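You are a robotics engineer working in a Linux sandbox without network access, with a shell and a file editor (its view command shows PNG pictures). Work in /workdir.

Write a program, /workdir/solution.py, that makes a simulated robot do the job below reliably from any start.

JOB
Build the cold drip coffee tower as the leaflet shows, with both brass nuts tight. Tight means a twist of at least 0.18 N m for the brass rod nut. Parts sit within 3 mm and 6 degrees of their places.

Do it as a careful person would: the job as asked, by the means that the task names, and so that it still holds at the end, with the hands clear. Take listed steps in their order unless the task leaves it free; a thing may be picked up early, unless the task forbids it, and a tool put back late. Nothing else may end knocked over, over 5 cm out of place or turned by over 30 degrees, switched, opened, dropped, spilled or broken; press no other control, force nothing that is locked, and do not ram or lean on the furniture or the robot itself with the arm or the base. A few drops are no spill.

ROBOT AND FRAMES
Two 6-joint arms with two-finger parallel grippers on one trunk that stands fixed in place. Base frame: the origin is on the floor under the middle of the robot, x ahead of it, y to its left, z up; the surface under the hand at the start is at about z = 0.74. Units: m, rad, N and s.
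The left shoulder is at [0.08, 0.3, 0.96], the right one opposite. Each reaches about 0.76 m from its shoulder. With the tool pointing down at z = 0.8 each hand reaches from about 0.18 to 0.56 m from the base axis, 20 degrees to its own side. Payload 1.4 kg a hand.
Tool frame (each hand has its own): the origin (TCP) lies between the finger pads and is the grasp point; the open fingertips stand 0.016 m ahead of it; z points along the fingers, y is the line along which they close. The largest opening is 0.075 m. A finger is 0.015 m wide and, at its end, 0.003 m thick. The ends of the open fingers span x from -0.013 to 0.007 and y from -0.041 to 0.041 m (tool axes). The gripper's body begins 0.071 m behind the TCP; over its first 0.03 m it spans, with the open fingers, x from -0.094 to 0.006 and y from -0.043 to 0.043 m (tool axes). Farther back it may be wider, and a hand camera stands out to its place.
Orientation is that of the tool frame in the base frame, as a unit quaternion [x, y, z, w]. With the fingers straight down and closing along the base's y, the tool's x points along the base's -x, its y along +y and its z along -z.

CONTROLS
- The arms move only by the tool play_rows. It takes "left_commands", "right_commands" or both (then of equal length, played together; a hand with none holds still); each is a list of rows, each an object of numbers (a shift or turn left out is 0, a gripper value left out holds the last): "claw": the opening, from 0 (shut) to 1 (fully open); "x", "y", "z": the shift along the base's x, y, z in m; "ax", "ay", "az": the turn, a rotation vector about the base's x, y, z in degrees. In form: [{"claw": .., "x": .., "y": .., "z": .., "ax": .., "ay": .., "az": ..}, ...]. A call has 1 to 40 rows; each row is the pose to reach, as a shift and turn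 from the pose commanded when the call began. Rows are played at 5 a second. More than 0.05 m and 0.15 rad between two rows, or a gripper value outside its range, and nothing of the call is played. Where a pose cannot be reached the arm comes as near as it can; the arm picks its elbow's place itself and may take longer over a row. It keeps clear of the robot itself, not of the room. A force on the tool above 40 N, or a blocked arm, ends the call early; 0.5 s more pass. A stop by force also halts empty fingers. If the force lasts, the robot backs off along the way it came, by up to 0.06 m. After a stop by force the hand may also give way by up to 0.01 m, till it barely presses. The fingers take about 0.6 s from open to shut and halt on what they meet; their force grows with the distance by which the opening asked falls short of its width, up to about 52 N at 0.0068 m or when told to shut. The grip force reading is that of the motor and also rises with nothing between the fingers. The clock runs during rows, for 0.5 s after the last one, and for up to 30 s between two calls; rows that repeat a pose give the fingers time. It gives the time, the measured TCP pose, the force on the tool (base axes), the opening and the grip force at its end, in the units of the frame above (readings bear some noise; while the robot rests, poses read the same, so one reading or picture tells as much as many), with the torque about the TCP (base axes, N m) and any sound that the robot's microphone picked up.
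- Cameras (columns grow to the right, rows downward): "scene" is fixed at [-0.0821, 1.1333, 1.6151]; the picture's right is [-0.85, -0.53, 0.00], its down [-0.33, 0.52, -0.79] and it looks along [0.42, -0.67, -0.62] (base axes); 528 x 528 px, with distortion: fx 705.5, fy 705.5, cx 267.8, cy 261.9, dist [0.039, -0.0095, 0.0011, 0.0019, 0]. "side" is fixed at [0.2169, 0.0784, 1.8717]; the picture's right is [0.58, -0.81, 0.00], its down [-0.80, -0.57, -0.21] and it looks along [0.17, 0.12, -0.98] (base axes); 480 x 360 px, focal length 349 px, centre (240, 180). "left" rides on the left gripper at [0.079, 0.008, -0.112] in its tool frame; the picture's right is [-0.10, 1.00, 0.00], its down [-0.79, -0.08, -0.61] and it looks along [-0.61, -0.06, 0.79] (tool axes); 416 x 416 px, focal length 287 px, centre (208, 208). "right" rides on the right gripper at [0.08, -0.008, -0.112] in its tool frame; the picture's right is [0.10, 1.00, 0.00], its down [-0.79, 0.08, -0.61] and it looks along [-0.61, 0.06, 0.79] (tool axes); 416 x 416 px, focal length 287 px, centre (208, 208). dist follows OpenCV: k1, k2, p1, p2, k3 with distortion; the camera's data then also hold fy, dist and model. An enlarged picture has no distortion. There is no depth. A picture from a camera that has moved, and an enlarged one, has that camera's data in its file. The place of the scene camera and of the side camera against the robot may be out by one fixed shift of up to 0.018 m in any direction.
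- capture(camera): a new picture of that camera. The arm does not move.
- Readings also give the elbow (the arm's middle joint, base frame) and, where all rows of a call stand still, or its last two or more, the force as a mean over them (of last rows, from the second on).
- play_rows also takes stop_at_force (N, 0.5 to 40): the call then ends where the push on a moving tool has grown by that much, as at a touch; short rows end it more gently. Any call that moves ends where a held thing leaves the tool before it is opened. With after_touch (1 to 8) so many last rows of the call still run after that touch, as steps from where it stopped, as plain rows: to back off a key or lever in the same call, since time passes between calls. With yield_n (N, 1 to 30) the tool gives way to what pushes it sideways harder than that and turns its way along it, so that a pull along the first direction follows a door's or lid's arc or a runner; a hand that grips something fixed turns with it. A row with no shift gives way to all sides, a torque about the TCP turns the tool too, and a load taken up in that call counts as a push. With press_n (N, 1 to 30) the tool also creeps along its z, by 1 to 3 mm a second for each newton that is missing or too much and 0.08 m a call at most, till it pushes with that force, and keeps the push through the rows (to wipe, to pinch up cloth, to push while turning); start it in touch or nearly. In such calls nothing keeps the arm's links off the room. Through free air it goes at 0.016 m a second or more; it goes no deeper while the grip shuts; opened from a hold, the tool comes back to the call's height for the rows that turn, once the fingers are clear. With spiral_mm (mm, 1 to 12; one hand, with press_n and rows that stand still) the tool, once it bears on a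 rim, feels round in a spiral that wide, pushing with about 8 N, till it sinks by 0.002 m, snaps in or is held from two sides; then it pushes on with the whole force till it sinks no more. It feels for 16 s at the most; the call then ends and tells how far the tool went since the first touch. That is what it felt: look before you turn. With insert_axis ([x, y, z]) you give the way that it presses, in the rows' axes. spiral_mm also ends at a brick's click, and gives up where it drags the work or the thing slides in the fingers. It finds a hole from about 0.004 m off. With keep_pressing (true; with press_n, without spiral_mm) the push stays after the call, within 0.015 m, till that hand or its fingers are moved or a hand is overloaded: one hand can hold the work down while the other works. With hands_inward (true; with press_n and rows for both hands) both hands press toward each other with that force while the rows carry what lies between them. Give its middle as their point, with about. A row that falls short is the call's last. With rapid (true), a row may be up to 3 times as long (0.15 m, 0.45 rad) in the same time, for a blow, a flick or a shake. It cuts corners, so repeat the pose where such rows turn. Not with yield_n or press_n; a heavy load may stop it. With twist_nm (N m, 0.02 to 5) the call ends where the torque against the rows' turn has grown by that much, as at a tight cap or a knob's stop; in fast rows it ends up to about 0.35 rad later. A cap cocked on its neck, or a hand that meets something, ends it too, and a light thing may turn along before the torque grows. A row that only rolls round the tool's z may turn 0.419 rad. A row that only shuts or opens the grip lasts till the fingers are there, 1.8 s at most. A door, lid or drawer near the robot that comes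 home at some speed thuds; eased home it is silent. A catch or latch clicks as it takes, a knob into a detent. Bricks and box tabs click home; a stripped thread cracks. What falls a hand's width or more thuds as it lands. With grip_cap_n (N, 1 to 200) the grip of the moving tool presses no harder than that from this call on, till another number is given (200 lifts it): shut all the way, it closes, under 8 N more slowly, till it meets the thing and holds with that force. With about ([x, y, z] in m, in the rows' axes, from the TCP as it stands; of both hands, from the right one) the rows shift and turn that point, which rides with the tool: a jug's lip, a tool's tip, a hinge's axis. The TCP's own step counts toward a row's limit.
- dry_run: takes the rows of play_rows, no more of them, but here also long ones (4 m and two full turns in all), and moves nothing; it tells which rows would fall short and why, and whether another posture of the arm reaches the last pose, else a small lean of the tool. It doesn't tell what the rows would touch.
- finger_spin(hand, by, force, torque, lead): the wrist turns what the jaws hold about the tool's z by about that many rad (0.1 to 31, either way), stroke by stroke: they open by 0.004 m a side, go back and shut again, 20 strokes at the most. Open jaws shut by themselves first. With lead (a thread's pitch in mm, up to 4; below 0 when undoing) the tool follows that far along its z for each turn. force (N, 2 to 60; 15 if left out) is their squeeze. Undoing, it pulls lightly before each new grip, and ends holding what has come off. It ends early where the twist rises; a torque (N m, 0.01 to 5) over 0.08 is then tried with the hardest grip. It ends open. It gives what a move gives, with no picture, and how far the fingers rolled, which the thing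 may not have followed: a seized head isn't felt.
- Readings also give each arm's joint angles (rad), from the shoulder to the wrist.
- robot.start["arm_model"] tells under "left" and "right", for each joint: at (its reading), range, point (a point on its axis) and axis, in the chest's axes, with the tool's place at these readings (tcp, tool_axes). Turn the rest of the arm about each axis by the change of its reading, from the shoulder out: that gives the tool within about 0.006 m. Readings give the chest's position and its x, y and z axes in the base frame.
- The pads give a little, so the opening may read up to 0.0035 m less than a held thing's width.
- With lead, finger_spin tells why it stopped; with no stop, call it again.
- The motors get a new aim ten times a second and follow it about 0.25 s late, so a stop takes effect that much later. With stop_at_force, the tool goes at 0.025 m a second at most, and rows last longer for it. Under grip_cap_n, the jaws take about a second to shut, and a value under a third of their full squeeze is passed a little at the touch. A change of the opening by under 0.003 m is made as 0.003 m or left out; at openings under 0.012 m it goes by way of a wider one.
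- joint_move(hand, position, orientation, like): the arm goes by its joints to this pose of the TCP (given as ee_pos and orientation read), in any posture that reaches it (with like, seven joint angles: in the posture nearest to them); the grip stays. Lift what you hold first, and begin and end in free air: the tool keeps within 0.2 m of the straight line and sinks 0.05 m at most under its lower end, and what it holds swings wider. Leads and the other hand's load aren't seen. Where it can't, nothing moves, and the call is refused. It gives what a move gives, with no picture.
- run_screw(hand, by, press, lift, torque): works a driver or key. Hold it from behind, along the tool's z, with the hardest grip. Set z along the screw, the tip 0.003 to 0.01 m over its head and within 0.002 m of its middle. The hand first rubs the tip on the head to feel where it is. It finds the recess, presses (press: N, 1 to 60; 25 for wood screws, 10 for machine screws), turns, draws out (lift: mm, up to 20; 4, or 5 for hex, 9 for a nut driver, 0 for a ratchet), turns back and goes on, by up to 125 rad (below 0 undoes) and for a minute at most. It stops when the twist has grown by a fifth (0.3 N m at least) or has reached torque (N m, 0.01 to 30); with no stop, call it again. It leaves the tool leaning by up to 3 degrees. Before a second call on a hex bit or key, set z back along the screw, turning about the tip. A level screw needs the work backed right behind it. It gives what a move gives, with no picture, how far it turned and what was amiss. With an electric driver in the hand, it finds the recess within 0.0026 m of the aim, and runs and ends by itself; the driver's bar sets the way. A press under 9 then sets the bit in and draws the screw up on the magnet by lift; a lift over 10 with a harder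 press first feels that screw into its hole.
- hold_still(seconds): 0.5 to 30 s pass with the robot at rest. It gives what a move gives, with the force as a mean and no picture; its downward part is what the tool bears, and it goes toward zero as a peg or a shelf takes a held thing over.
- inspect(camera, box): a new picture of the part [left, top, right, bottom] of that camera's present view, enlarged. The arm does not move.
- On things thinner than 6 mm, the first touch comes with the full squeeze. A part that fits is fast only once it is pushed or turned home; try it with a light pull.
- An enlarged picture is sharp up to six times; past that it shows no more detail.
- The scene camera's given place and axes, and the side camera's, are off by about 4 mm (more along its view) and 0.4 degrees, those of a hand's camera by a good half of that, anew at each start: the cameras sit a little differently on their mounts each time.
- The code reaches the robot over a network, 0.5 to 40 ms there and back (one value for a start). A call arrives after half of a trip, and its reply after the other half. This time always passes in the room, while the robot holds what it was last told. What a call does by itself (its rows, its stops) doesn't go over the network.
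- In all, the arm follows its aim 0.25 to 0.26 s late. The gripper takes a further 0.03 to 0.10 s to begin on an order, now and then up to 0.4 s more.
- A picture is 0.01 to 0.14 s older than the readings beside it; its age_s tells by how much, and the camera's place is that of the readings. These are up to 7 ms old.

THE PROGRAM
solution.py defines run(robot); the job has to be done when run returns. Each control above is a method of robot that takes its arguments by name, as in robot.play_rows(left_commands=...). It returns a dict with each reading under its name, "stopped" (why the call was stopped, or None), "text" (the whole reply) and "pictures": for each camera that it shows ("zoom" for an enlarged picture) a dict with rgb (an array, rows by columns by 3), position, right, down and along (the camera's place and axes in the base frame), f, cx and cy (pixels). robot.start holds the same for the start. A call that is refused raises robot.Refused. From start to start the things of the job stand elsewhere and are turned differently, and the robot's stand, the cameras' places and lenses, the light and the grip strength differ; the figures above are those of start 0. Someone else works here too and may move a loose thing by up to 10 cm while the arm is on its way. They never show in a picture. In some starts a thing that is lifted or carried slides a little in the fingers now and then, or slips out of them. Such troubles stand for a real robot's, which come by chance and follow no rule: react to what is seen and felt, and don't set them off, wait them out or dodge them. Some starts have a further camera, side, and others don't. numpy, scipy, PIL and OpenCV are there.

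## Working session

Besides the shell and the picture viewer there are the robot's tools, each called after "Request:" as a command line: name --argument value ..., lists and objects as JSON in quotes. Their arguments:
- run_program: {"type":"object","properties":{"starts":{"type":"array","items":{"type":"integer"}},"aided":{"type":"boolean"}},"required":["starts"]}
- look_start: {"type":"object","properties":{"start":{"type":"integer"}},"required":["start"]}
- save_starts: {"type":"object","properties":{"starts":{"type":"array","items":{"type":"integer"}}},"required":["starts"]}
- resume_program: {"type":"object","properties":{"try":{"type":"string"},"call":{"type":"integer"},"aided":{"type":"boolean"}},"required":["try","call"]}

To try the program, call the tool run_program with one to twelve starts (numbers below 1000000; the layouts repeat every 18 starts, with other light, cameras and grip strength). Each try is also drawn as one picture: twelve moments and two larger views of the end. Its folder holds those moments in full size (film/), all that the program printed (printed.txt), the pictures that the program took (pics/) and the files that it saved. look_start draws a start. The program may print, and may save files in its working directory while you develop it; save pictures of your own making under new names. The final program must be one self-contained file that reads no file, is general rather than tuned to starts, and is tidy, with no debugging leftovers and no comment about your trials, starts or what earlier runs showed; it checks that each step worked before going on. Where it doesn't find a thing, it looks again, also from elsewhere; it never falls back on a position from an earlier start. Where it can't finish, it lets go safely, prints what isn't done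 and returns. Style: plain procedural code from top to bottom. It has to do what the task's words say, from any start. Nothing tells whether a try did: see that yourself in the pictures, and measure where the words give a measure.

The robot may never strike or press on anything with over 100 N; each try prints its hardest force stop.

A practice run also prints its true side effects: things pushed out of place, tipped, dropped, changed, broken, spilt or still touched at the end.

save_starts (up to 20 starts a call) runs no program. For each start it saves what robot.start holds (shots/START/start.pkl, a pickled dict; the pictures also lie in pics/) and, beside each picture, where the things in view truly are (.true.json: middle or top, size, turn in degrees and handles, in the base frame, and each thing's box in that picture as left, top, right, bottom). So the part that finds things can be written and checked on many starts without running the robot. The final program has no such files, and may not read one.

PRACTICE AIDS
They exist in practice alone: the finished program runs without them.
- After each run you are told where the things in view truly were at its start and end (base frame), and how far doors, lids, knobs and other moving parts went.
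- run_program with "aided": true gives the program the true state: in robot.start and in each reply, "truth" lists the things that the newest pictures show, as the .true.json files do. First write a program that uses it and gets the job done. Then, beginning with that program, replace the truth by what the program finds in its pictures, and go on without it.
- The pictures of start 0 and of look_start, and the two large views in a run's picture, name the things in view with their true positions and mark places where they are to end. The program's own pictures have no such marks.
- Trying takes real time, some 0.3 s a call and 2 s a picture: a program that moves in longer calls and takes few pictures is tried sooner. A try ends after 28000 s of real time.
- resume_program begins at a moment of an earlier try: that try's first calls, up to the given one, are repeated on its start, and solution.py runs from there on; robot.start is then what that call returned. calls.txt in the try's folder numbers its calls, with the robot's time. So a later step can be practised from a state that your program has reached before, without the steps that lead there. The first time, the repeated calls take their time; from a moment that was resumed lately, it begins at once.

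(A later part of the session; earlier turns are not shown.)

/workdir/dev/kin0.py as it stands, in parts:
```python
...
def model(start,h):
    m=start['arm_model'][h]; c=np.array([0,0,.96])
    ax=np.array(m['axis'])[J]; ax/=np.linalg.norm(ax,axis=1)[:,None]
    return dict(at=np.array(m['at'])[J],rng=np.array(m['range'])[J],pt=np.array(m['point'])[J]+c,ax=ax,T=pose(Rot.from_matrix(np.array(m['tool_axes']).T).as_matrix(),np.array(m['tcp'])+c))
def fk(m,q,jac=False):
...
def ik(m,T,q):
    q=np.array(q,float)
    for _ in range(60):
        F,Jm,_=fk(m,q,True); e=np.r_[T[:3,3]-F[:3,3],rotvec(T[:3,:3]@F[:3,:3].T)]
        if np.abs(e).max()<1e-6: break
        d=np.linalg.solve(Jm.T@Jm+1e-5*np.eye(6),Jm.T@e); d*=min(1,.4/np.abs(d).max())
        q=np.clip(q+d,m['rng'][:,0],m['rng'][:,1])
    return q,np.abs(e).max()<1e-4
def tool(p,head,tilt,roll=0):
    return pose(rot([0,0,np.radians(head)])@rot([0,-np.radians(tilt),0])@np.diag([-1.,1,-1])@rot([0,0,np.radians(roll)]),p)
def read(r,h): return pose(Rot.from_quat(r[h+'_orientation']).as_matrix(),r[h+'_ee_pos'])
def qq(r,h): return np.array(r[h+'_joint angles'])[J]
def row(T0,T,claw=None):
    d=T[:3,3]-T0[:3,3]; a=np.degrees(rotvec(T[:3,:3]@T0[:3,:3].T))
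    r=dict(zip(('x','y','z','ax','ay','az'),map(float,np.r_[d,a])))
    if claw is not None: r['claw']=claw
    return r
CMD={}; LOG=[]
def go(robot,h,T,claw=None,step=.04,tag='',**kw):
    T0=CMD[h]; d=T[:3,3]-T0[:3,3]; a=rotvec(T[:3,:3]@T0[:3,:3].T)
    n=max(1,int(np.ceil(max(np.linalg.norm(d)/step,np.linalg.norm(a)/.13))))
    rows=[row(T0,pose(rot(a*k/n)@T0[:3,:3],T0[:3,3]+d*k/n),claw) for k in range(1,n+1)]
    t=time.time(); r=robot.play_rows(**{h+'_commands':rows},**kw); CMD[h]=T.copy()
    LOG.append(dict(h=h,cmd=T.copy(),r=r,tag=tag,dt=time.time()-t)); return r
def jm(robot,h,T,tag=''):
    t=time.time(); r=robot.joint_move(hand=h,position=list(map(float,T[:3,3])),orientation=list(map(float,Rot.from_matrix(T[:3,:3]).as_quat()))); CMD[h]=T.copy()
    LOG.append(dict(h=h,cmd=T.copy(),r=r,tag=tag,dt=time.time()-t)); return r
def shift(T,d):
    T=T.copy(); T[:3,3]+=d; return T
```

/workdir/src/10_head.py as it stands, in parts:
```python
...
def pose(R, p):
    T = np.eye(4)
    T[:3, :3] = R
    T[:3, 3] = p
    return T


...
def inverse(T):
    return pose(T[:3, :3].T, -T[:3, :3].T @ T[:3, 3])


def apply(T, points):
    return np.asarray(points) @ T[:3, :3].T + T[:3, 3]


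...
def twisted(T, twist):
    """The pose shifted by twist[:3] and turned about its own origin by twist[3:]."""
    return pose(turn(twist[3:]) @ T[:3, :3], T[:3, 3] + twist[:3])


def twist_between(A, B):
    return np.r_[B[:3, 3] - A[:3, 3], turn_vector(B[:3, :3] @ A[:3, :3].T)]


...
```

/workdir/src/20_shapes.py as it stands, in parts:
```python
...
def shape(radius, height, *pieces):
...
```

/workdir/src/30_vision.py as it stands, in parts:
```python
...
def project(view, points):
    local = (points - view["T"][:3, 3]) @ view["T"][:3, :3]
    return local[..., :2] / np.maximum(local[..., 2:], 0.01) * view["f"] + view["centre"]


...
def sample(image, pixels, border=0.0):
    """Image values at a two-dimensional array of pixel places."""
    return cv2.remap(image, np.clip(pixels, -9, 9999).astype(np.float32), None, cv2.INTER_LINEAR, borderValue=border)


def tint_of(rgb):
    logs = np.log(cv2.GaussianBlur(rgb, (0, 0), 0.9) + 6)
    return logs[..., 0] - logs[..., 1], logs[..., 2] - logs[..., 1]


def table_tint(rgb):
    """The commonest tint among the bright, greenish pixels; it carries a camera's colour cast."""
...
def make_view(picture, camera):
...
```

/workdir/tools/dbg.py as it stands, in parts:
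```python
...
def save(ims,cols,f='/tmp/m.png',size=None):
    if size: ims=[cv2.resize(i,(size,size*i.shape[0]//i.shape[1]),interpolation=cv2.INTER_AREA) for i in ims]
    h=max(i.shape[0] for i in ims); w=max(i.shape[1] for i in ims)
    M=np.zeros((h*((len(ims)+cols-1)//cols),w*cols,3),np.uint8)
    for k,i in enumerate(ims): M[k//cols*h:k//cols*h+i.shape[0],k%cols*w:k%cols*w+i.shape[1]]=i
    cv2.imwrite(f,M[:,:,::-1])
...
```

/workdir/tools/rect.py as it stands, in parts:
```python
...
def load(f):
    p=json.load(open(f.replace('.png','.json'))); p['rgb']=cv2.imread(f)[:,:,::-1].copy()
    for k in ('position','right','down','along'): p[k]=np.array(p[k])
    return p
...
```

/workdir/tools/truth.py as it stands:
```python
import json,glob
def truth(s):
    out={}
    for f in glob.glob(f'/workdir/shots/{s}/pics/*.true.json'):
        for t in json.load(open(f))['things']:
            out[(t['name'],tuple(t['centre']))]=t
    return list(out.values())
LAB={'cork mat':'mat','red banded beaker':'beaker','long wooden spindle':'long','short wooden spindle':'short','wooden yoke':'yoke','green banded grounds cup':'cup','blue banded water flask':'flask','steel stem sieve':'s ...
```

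```bash
cd /workdir
cat dev/kin0.py - > solution.py <<'EOF'
def run(robot):
    h='right'; m=model(robot.start,h); out=dict(start=robot.start,grip=[])
    CMD['left']=read(robot.start,'left'); jm(robot,'left',tool([.12,.58,1.03],78,15))
    CMD[h]=read(robot.start,h); go(robot,h,shift(CMD[h],[0,0,.06]))
    r=jm(robot,h,tool([.4,-.45,1.0],-20,15))
    def joint_go(h,q1,claw):
        q0,_=ik(m,CMD[h],qq(r,h)); n=int(np.abs(q1-q0).sum()/.12)+2
        path=[fk(m,q0+(q1-q0)*k/n) for k in range(1,n+1)]+[fk(m,q1)]*2
        for a in range(0,len(path),40):
            rr=robot.play_rows(**{h+'_commands':[row(CMD[h],T,claw) for T in path[a:a+40]]}); CMD[h]=path[a:a+40][-1]
        return rr
    rolls=[-1.9,-1.2,-.5,.2,.9,1.6]
    for pitch,p in ((5,[.46,-.48,.88]),(55,[.58,-.54,.9]),(105,[.62,-.54,1.0])):
        q,ok=ik(m,tool(p,-24,pitch),m['at']); print(ok,q)
        for k,a in enumerate(rolls):
            q[5]=a
            for claw in ((1,0) if k%2==0 else (0,1)):
                r=joint_go(h,q.copy(),claw); T=read(r,h); X=T[:3,:3]@[-.02,0,-.11]+T[:3,3]; pics={}
                for c,w,hh in (('scene',130,130),('side',120,90)):
                    P=robot.start['pictures'][c]; d=X-P['position']; z=d@P['along']; H,W=P['rgb'].shape[:2]
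                    u=int(np.clip(P['cx']+P['f']*(d@P['right'])/z,w,W-w)); v=int(np.clip(P['cy']+P['f']*(d@P['down'])/z,hh,H-hh))
                    pics[c]=robot.inspect(camera=c,box=[u-w,v-hh,u+w,v+hh])['pictures']['zoom']
                if k==2: pics[h]=robot.capture(camera=h)['pictures'][h]
                out['grip'].append(dict(r=r,qc=q.copy(),claw=claw,pics=pics))
        rolls=rolls[::-1]
    pickle.dump(out,open('log.pkl','wb'))
EOF
```

```text
(no output)
```

Request:
run_program --starts '[13]' --aided true

```text
start 13: the program ran to its end; ended at 88 s after 117 calls; force stops 0; side effects: none; picture: runs/007_start13/film.png
truly, at the start (base frame, m): cork mat middle [0.337, 0.055, 0.744], turned 102.0 degrees; red banded beaker middle [0.396, -0.216, 0.772], turned 11.0 degrees; long wooden spindle middle [0.607, 0.333, 0.784], turned -41.0 degrees; short wooden spindle middle [0.585, 0.27, 0.771], turned 85.0 degrees; wooden yoke middle [0.376, 0.338, 0.745], turned 111.0 degrees; long wooden spindle middle [0.733, -0.379, 0.784], turned -98.0 degrees; short wooden spindle middle [0.632, -0.189, 0.771], turned -105.0 degrees; wooden yoke middle [0.493, -0.35, 0.745], turned -91.0 degrees; green banded grounds cup middle [0.418, 0.155, 0.768], turned -20.0 degrees; blue banded water flask middle [0.516, 0.349, 0.783], turned 132.0 degrees; steel stem sieve middle [0.612, -0.042, 0.761], turned 11.0 degrees; white drip spreader middle [0.387, -0.482, 0.747], turned 136.0 degrees; blue drip valve middle [0.347, -0.371, 0.792], turned 46.0 degrees; wooden flask lid middle [0.612, 0.495, 0.747], turned -73.0 degrees; brass rod nut middle [0.315, 0.175, 0.748], turned -150.0 degrees; brass rod nut middle [0.413, -0.078, 0.748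], turned -99.0 degrees
truly, at the end (base frame, m): cork mat middle [0.337, 0.055, 0.744], turned 102.0 degrees; red banded beaker middle [0.396, -0.216, 0.772], turned 11.0 degrees; long wooden spindle middle [0.607, 0.333, 0.784], turned -41.0 degrees; short wooden spindle middle [0.585, 0.27, 0.771], turned 85.0 degrees; wooden yoke middle [0.376, 0.338, 0.745], turned 111.0 degrees; long wooden spindle middle [0.733, -0.379, 0.784], turned -98.0 degrees; short wooden spindle middle [0.632, -0.189, 0.771], turned -105.0 degrees; wooden yoke middle [0.493, -0.35, 0.745], turned -91.0 degrees; green banded grounds cup middle [0.418, 0.155, 0.768], turned -20.0 degrees; blue banded water flask middle [0.516, 0.349, 0.783], turned 132.0 degrees; steel stem sieve middle [0.612, -0.042, 0.761], turned 11.0 degrees; white drip spreader middle [0.387, -0.482, 0.747], turned 136.0 degrees; blue drip valve middle [0.347, -0.371, 0.792], turned 46.0 degrees; wooden flask lid middle [0.612, 0.495, 0.747], turned -73.0 degrees; brass rod nut middle [0.315, 0.175, 0.748], turned -150.0 degrees; brass rod nut middle [0.413, -0.078, 0.748], turned -99.0 degrees
True [-0.4226  0.8038  1.0862  1.1643  1.5704 -0.0038]
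True [-0.4357  0.6078  1.6228 -0.0488  1.557  -0.0097]
True [-0.3994  0.7014  1.9114 -1.3038  1.5896 -0.0052]
```

```bash
cd /workdir; cat > /tmp/a.py <<'EOF'
exec(open('/workdir/tools/dbg.py').read())
D=pickle.load(open('runs/007_start13/log.pkl','rb'))
save([D['grip'][k]['pics']['scene']['rgb'] for k in (0,1,4,7,8,19)],3)
EOF
python3 /tmp/a.py
```

```text
(no output)
```

View /tmp/m.png

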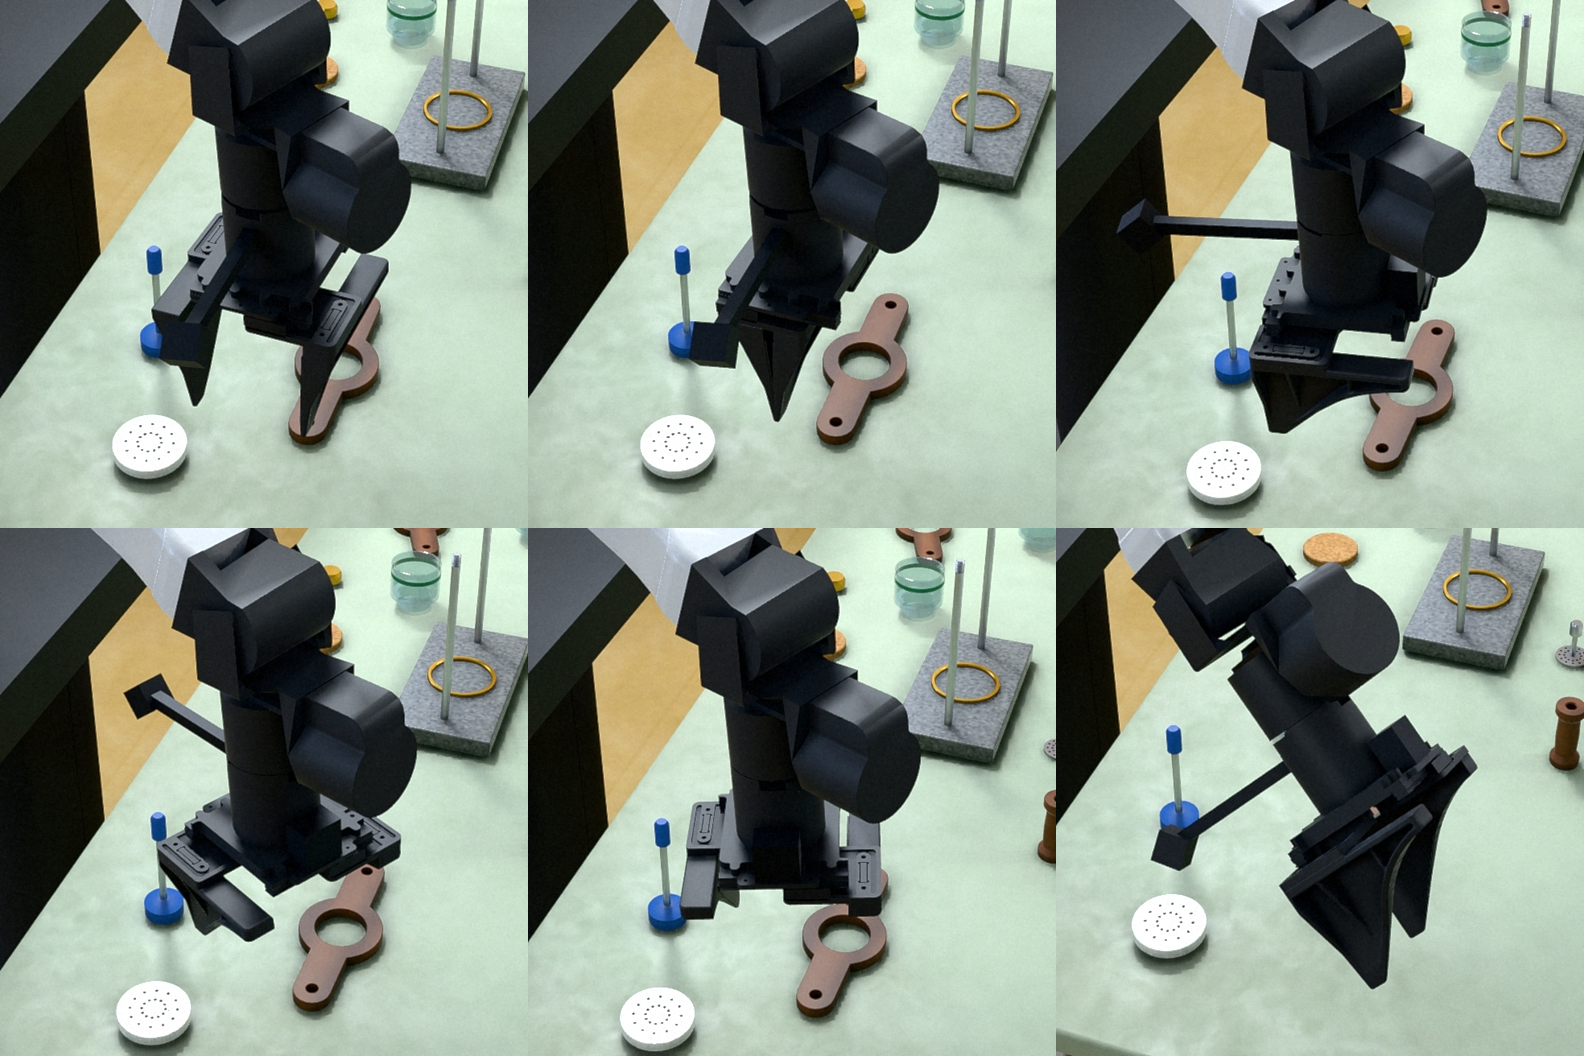

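```bash
cd /workdir; cat > src/40_arm.py <<'EOF'
# ---------------------------------------------------------------- the arms' kinematics
# Angles: yaw, shoulder, elbow, wrist pitch, wrist yaw, roll. "links" are where the links truly
# stand; the motors' readings differ from them by calibrated offsets and by the gears' play.

UPPER_ARM = 0.264
FOREARM = np.array([-0.06, 0.0, 0.245])
WRIST = 0.074
TOOL = np.array([0.044, 0.0, 0.1663])
CHAIN = ((2, (0.02, 0, 0)), (1, (0, 0, UPPER_ARM)), (1, FOREARM), (1, (0, 0, WRIST)), (0, (0, 0, 0)), (2, TOOL))
JOINT_LOW = np.array([-2.3, -1.45, 0.33, -1.49, -1.45, -2.0])
JOINT_HIGH = np.array([2.3, 2.0, 2.9, 1.52, 1.45, 2.0])
PLAY = np.array([4.7, 1.1, 0.6, 1.0, 2.7, 1.7]) * 1e-3
# Likely sizes of the calibration's unknowns: joint offsets, twist of the arm's mount,
# twist of the camera on the hand, sag of three joints per metre of lever.
SPREAD = np.r_[0.02, 0.02, 0.02, 0.04, 0.04, 0.05, [0.005] * 3, 0.006, 0.02, 0.002,
               [0.0025] * 3, [0.004] * 3, 0.02, 0.03, 0.06]
ARMS = {}


def chain(angles):
    """The frames at the six joints' far ends, from the shoulder; the last is the tool's."""
    angles = np.asarray(angles)
    T, frames = np.eye(4), []
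    for i, (axis, link) in enumerate(CHAIN):
        a, b = (axis + 1) % 3, (axis + 2) % 3
        step = np.zeros(angles.shape[:-1] + (4, 4))
        step[..., 3, 3] = step[..., axis, axis] = 1
        step[..., a, a] = step[..., b, b] = np.cos(angles[..., i])
        step[..., b, a] = np.sin(angles[..., i])
        step[..., a, b] = -step[..., b, a]
        step[..., :3, 3] = step[..., :3, :3] @ np.array(link, float)
        T = T @ step
        frames.append(T)
    return np.stack(frames, -3)


def jacobian(frames, point):
    """The twist of a point on the tool for a unit turn of each joint."""
    axes = np.array([frames[i, :3, axis] for i, (axis, _) in enumerate(CHAIN)])
    pivots = np.array([apply(frames[i], -np.array(link)) for i, (_, link) in enumerate(CHAIN)])
    return np.vstack([np.cross(axes, point - pivots).T, axes.T])


def solve_joints(hand, tools):
    """Link angles for tool poses, and how far these stay inside the joints' ends (below 0: out of reach)."""
    T = inverse(ARMS[hand]["mount"]) @ tools
    x, z = T[..., :3, 0], T[..., :3, 2]
    wrist = T[..., :3, 3] - T[..., :3, :3] @ TOOL
    yaw = np.arctan2(wrist[..., 1], wrist[..., 0])
    out = np.stack([np.cos(yaw), np.sin(yaw), 0 * yaw], -1)
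    pitch = np.arctan2((z * out).sum(-1), z[..., 2]) % (2 * np.pi)
    swing = np.arcsin(np.clip((z * np.cross(out, UP)).sum(-1), -1, 1))
    swing_axis = out * np.cos(pitch)[..., None] - UP * np.sin(pitch)[..., None]
    roll = np.arctan2((np.cross(swing_axis, x) * z).sum(-1), (swing_axis * x).sum(-1))
    r = (wrist * out).sum(-1) - 0.02 - WRIST * np.sin(pitch)
    h = wrist[..., 2] - WRIST * np.cos(pitch)
    fore = np.linalg.norm(FOREARM)
    bend = np.arccos(np.clip((r * r + h * h - UPPER_ARM ** 2 - fore ** 2) / (2 * UPPER_ARM * fore), -1, 1))
    shoulder = np.arctan2(r, h) - np.arctan2(fore * np.sin(bend), UPPER_ARM + fore * np.cos(bend))
    elbow = bend - np.arctan2(FOREARM[0], FOREARM[2])
    angles = np.stack([yaw, shoulder, elbow, pitch - shoulder - elbow, swing, roll], -1)
    return angles, joint_room(hand, angles)


def joint_room(hand, links):
    motors = links - ARMS[hand]["calibration"][:6] * SPREAD[:6]
    return np.minimum(motors - JOINT_LOW, JOINT_HIGH - motors).min(-1)


def levers(angles):
    """How far the hand's weight hangs out from the shoulder, elbow and wrist."""
    frames = chain(angles)
    return -jacobian(frames, apply(frames[5], [-0.044, 0, -0.15]))[2, 1:4]


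def offsets(hand, angles):
    values = ARMS[hand]["calibration"] * SPREAD
    return values[:6] + np.r_[0, values[18:] * levers(angles), 0, 0]


def calibrate(hand, calibration):
    arm, values = ARMS[hand], calibration * SPREAD
    arm["calibration"] = calibration
    arm["mount"] = twisted(arm["given_mount"], values[6:12])
    arm["camera"] = twisted(arm["given_camera"], values[12:18])


def links_now(hand):
    return ARMS[hand]["gears"] + offsets(hand, ARMS[hand]["gears"])


def tool_at(hand, links):
    return ARMS[hand]["mount"] @ chain(links)[..., 5, :, :]


def tool_now(hand):
    return tool_at(hand, links_now(hand))


def camera_basis(hand, gears):
    """The hand camera's pose, and its twist for a unit change of each of the calibration's unknowns."""
    arm = ARMS[hand]
    frames = arm["mount"] @ chain(gears + offsets(hand, gears))
    camera = frames[5] @ arm["camera"]
    joints = jacobian(frames, camera[:3, 3])
    mount = np.eye(6)
    mount[:3, 3:] = np.cross(np.eye(3), camera[:3, 3] - arm["mount"][:3, 3]).T
    return camera, np.c_[joints, mount, np.kron(np.eye(2), frames[5, :3, :3]), joints[:, 1:4] * levers(gears)] * SPREAD


def read_pose(reply, hand):
    return pose(Rotation.from_quat(reply[hand + "_orientation"]).as_matrix(), reply[hand + "_ee_pos"])


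def read_motors(reply, hand):
    """The motors' angles, sharpened by the finer reading of the tool's position."""
    q, s = np.array(reply[hand + "_joint angles"]), -SIDE[hand]
    angles = np.array([s * q[0], q[1], q[3], q[4], s * (q[5] - np.pi / 2), s * q[6]])
    frames = ARMS[hand]["given_mount"] @ chain(angles)
    J = jacobian(frames, frames[5, :3, 3])[:3]
    return angles + J.T @ np.linalg.solve(J @ J.T + 0.02 * np.eye(3), reply[hand + "_ee_pos"] - frames[5, :3, 3])


def set_up_arm(start, hand):
    points, picture = np.array(start["arm_model"][hand]["point"]), start["pictures"][hand]
    shoulder = np.round(start["chest position"], 3) + [points[0, 0], points[0, 1], points[1, 2]]
    ARMS[hand] = arm = {"given_mount": pose(np.eye(3), shoulder), "held": None, "opening": start[hand + "_opening"],
                        "given_camera": inverse(read_pose(start, hand)) @ make_view(picture, hand)["T"]}
    arm["motors"] = arm["gears"] = arm["aim"] = read_motors(start, hand)
    calibrate(hand, np.zeros(len(SPREAD)))


EOF
cat > tools/cal006.py <<'EOF'
def cal006(s,h):
    OUT=pickle.load(open('/tmp/cal.pkl','rb')); O=[o for o in OUT[s,h][1][:25] if o['nt']>=5]
    for it in range(3):
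        A=[];E=[]
        for o in O:
            mo=read_motors(o['r'],h); sg=-SIDE[h]; qc=o['qc']*[sg,1,1,1,sg,sg]-[0,0,0,0,sg*np.pi/2,0]
            C,B=camera_basis(h,mo-PLAY*np.clip((qc-mo)/.012,-1,1)); e=twist_between(C,o['Tcam'])
            M=np.eye(6); M[:3,3:]=np.cross(np.eye(3),C[:3,:3]@[0,-.08,.3]).T; M=M/np.r_[[.7e-3]*3,[.002]*3][:,None]
            A.append(M@B);E.append(M@e)
        A=np.vstack(A);E=np.concatenate(E);x=ARMS[h]['calibration']
        calibrate(h,x+np.linalg.solve(A.T@A+np.eye(len(x)),A.T@E-x))
    return O,np.sqrt((E**2).mean())
EOF
cat > /tmp/a.py <<'EOF'
exec(open('/workdir/tools/dbg.py').read()); exec(open('/workdir/tools/cal006.py').read())
D=pickle.load(open('runs/007_start13/log.pkl','rb'))
for c,p in D['start']['pictures'].items(): TABLE_TINT[c]=table_tint(p['rgb'])
for h in HANDS:
    set_up_arm(D['start'],h); O,e=cal006(13,h); print(e,ARMS[h]['calibration'])
    E=[]
    for o in O:
        q=np.array(o['r'][h+'_joint angles']); s=-SIDE[h]; a=np.array([s*q[0],q[1],q[3],q[4],s*(q[5]-np.pi/2),s*q[6]]); T=ARMS[h]['given_mount']@chain(a)[5]
        E.append(twist_between(np.eye(4),inverse(T)@read_pose(o['r'],h))*1e3); assert abs(solve_joints(h,tool_at(h,a))[0]-a).max()<1e-6
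    print(np.mean(E,0),np.std(E,0))
Ts=dict(zip(('scene','side'),pickle.load(open('/tmp/base13.pkl','rb'))[1]))
xs,ys,zs=np.arange(-130,111,2),np.arange(-90,91,2),np.arange(-200,31,2)
G=np.stack(np.meshgrid(xs,ys,zs,indexing='ij'),-1).reshape(len(xs),-1,3)*1e-3
ims=[]
for claw in (1,0):
    cnt=np.zeros(G.shape[:2])
    for g in D['grip']:
        if g['claw']!=claw: continue
        mo=read_motors(g['r'],h); qc=g['qc']-[0,0,0,0,np.pi/2,0]; ARMS[h]['gears']=mo-PLAY*np.clip((qc-mo)/.012,-1,1); T=tool_now(h)
        for c in Ts:
            v=make_view(g['pics'][c],c); v['T']=Ts[c]; a,b=tint_of(v['rgb']); t=TABLE_TINT[c]
            free=((v['rgb'].max(2)>125)&((a+b-t.sum()<.08)|(a-t[0]>.25)))|(v['rgb'].min(2)>200)
            cnt+=sample(free.astype(np.float32),project(v,apply(T,G)))
    occ=(cnt<2.5).reshape(len(xs),len(ys),len(zs))
    for ax,(u,w) in ((1,(xs,zs)),(0,(ys,zs)),(2,(xs,ys))):
        o=occ[:,:,::-1] if ax==2 else occ
        d=np.where(o.any(ax),o.argmax(ax),0).T; I=cv2.applyColorMap((d*8%256).astype(np.uint8),cv2.COLORMAP_TURBO); I[~o.any(ax).T]=255
        I=cv2.resize(I,None,fx=4,fy=4,interpolation=0)
        for k,val in enumerate(u):
            if val%20==0: I[::2,k*4+2]=0; cv2.putText(I,str(val),(k*4-10,10),0,.35,(0,0,0))
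        for k,val in enumerate(w):
            if val%20==0: I[k*4+2,::2]=0; cv2.putText(I,str(val),(0,k*4),0,.35,(0,0,0))
        ims.append(I)
    if claw:
      for z in (16,14,12,8,4,0,-6,-12,-20,-30,-40,-46,-52,-56,-60,-66,-72):
        o=occ[:80,:,list(zs).index(z)]; print(z,[(int(xs[:80][p.any(1)].min()),int(xs[:80][p.any(1)].max()),int(ys[p.any(0)].min()),int(ys[p.any(0)].max())) for p in (o&(ys<0),o&(ys>0)) if p.any()])
save(ims,3)
EOF
python3 /tmp/a.py
```

```text
1.0796882561549566 [ 0.41  0.41 -0.56 -0.37  0.54  0.15 -1.24  0.21 -0.61  0.11 -0.63  0.04  0.33 -0.48 -1.75  0.76 -0.31  0.11  0.52  0.28  1.52]
[-0.03  0.01 -0.04  0.47 -0.19  0.01] [0.29 0.21 0.28 1.3  1.07 0.89]
1.0170774339326571 [-0.02  0.34  0.02  0.26  0.1  -0.65  0.52  0.36 -0.94  0.11 -0.86 -0.   -0.67 -0.3  -2.59  0.57  0.14  0.01  0.75  0.64 -0.06]
[ 0.02  0.04 -0.01 -0.05 -0.12  0.47] [0.21 0.22 0.28 1.12 1.24 0.89]
16 []
14 [(-2, 2, -38, -38)]
12 [(-6, 4, -40, -38), (-6, 2, 38, 40)]
8 [(-10, 4, -42, -38), (-10, 4, 38, 42)]
4 [(-14, 4, -42, -36), (-14, 4, 36, 44)]
0 [(-18, 4, -44, -36), (-18, 4, 36, 44)]
-6 [(-24, 6, -46, -34), (-24, 4, 34, 48)]
-12 [(-30, 6, -48, -32), (-30, 6, 34, 50)]
-20 [(-40, 8, -52, -30), (-38, 6, 34, 56)]
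-30 [(-58, 10, -60, -22), (-64, 6, 30, 60)]
-40 [(-72, 10, -66, -2), (-76, 8, 14, 64)]
-46 [(-82, 12, -68, -2), (-84, 10, 2, 66)]
-52 [(-90, 12, -70, -2), (-92, 8, 2, 70)]
-56 [(-94, 12, -70, -2), (-94, 10, 2, 68)]
-60 [(-96, 12, -66, -2), (-94, 8, 2, 68)]
-66 [(-82, 10, -66, -2), (-98, 0, 2, 66)]
-72 [(-86, 10, -62, -2), (-96, 2, 2, 62)]
```

View /tmp/m.png

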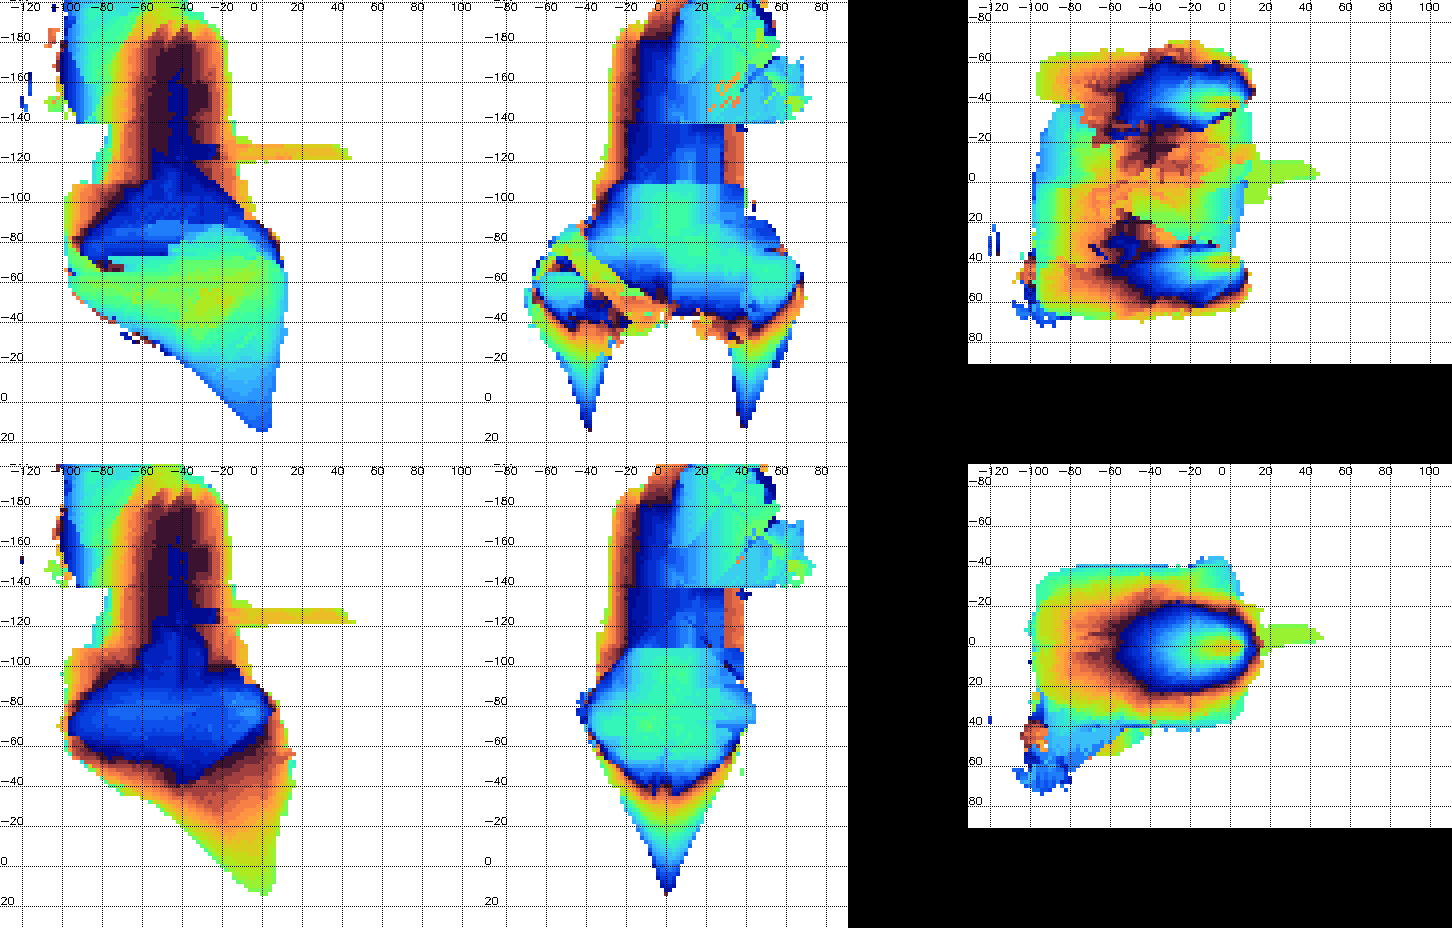

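```bash
cd /workdir; cat > /tmp/a.py <<'EOF'
exec(open('/workdir/tools/dbg.py').read()); exec(open('/workdir/tools/cal006.py').read())
import itertools
D=pickle.load(open('runs/007_start13/log.pkl','rb'))
for c,p in D['start']['pictures'].items(): TABLE_TINT[c]=table_tint(p['rgb'])
h='right'; set_up_arm(D['start'],h); cal006(13,h)
Ts=dict(zip(('scene','side'),pickle.load(open('/tmp/base13.pkl','rb'))[1]))
ims=[]
FS=[(16,-5,5,2.5),(0,-18,6,6),(-20,-38,7,14),(-58,-95,11,28),(-72,-95,10,28)]
for k,c in ((4,'scene'),(19,'scene'),(28,'scene'),(24,'side'),(4,'right'),(5,'right')):
    g=D['grip'][k]; mo=read_motors(g['r'],h); qc=g['qc']-[0,0,0,0,np.pi/2,0]; ARMS[h]['gears']=mo-PLAY*np.clip((qc-mo)/.012,-1,1); T=tool_now(h)
    v=make_view(g['pics'][c],c); v['T']=Ts[c] if c in Ts else T@ARMS[h]['given_camera']; I=(255*(g['pics'][c]['rgb']/255.)**.6).astype(np.uint8); I=cv2.resize(I,None,fx=528/I.shape[1],fy=528/I.shape[1]); sc=528/v['rgb'].shape[1]
    w=g['r'][h+'_opening']*500; H=[]
    for s in (-1,1):
        for a,b in zip(FS,FS[1:]): H.append(np.array([(x,s*(w+y),f[0]) for f in (a,b) for x in f[1:3] for y in (0,f[3])])*1e-3)
    H.append(np.array(list(itertools.product((-95,6),(-43,43),(-71,-100))))*1e-3)
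    if c!=h: H.append(apply(ARMS[h]['given_camera'],np.array(list(itertools.product((-12,12),(-12,12),(0,-24))))*1e-3))
    for P in H: cv2.polylines(I,[cv2.convexHull((project(v,apply(T,P))*sc).round().astype(np.int32))],True,(255,0,255))
    ims.append(I); print(g['r'][h+'_opening'],g['r'][h+'_grasp_force'])
save(ims,3)
EOF
python3 /tmp/a.py
```

```text
0.075 0.0
0.075 0.0
0.0747 0.0
0.075 0.1
0.075 0.0
0.0 43.9
```

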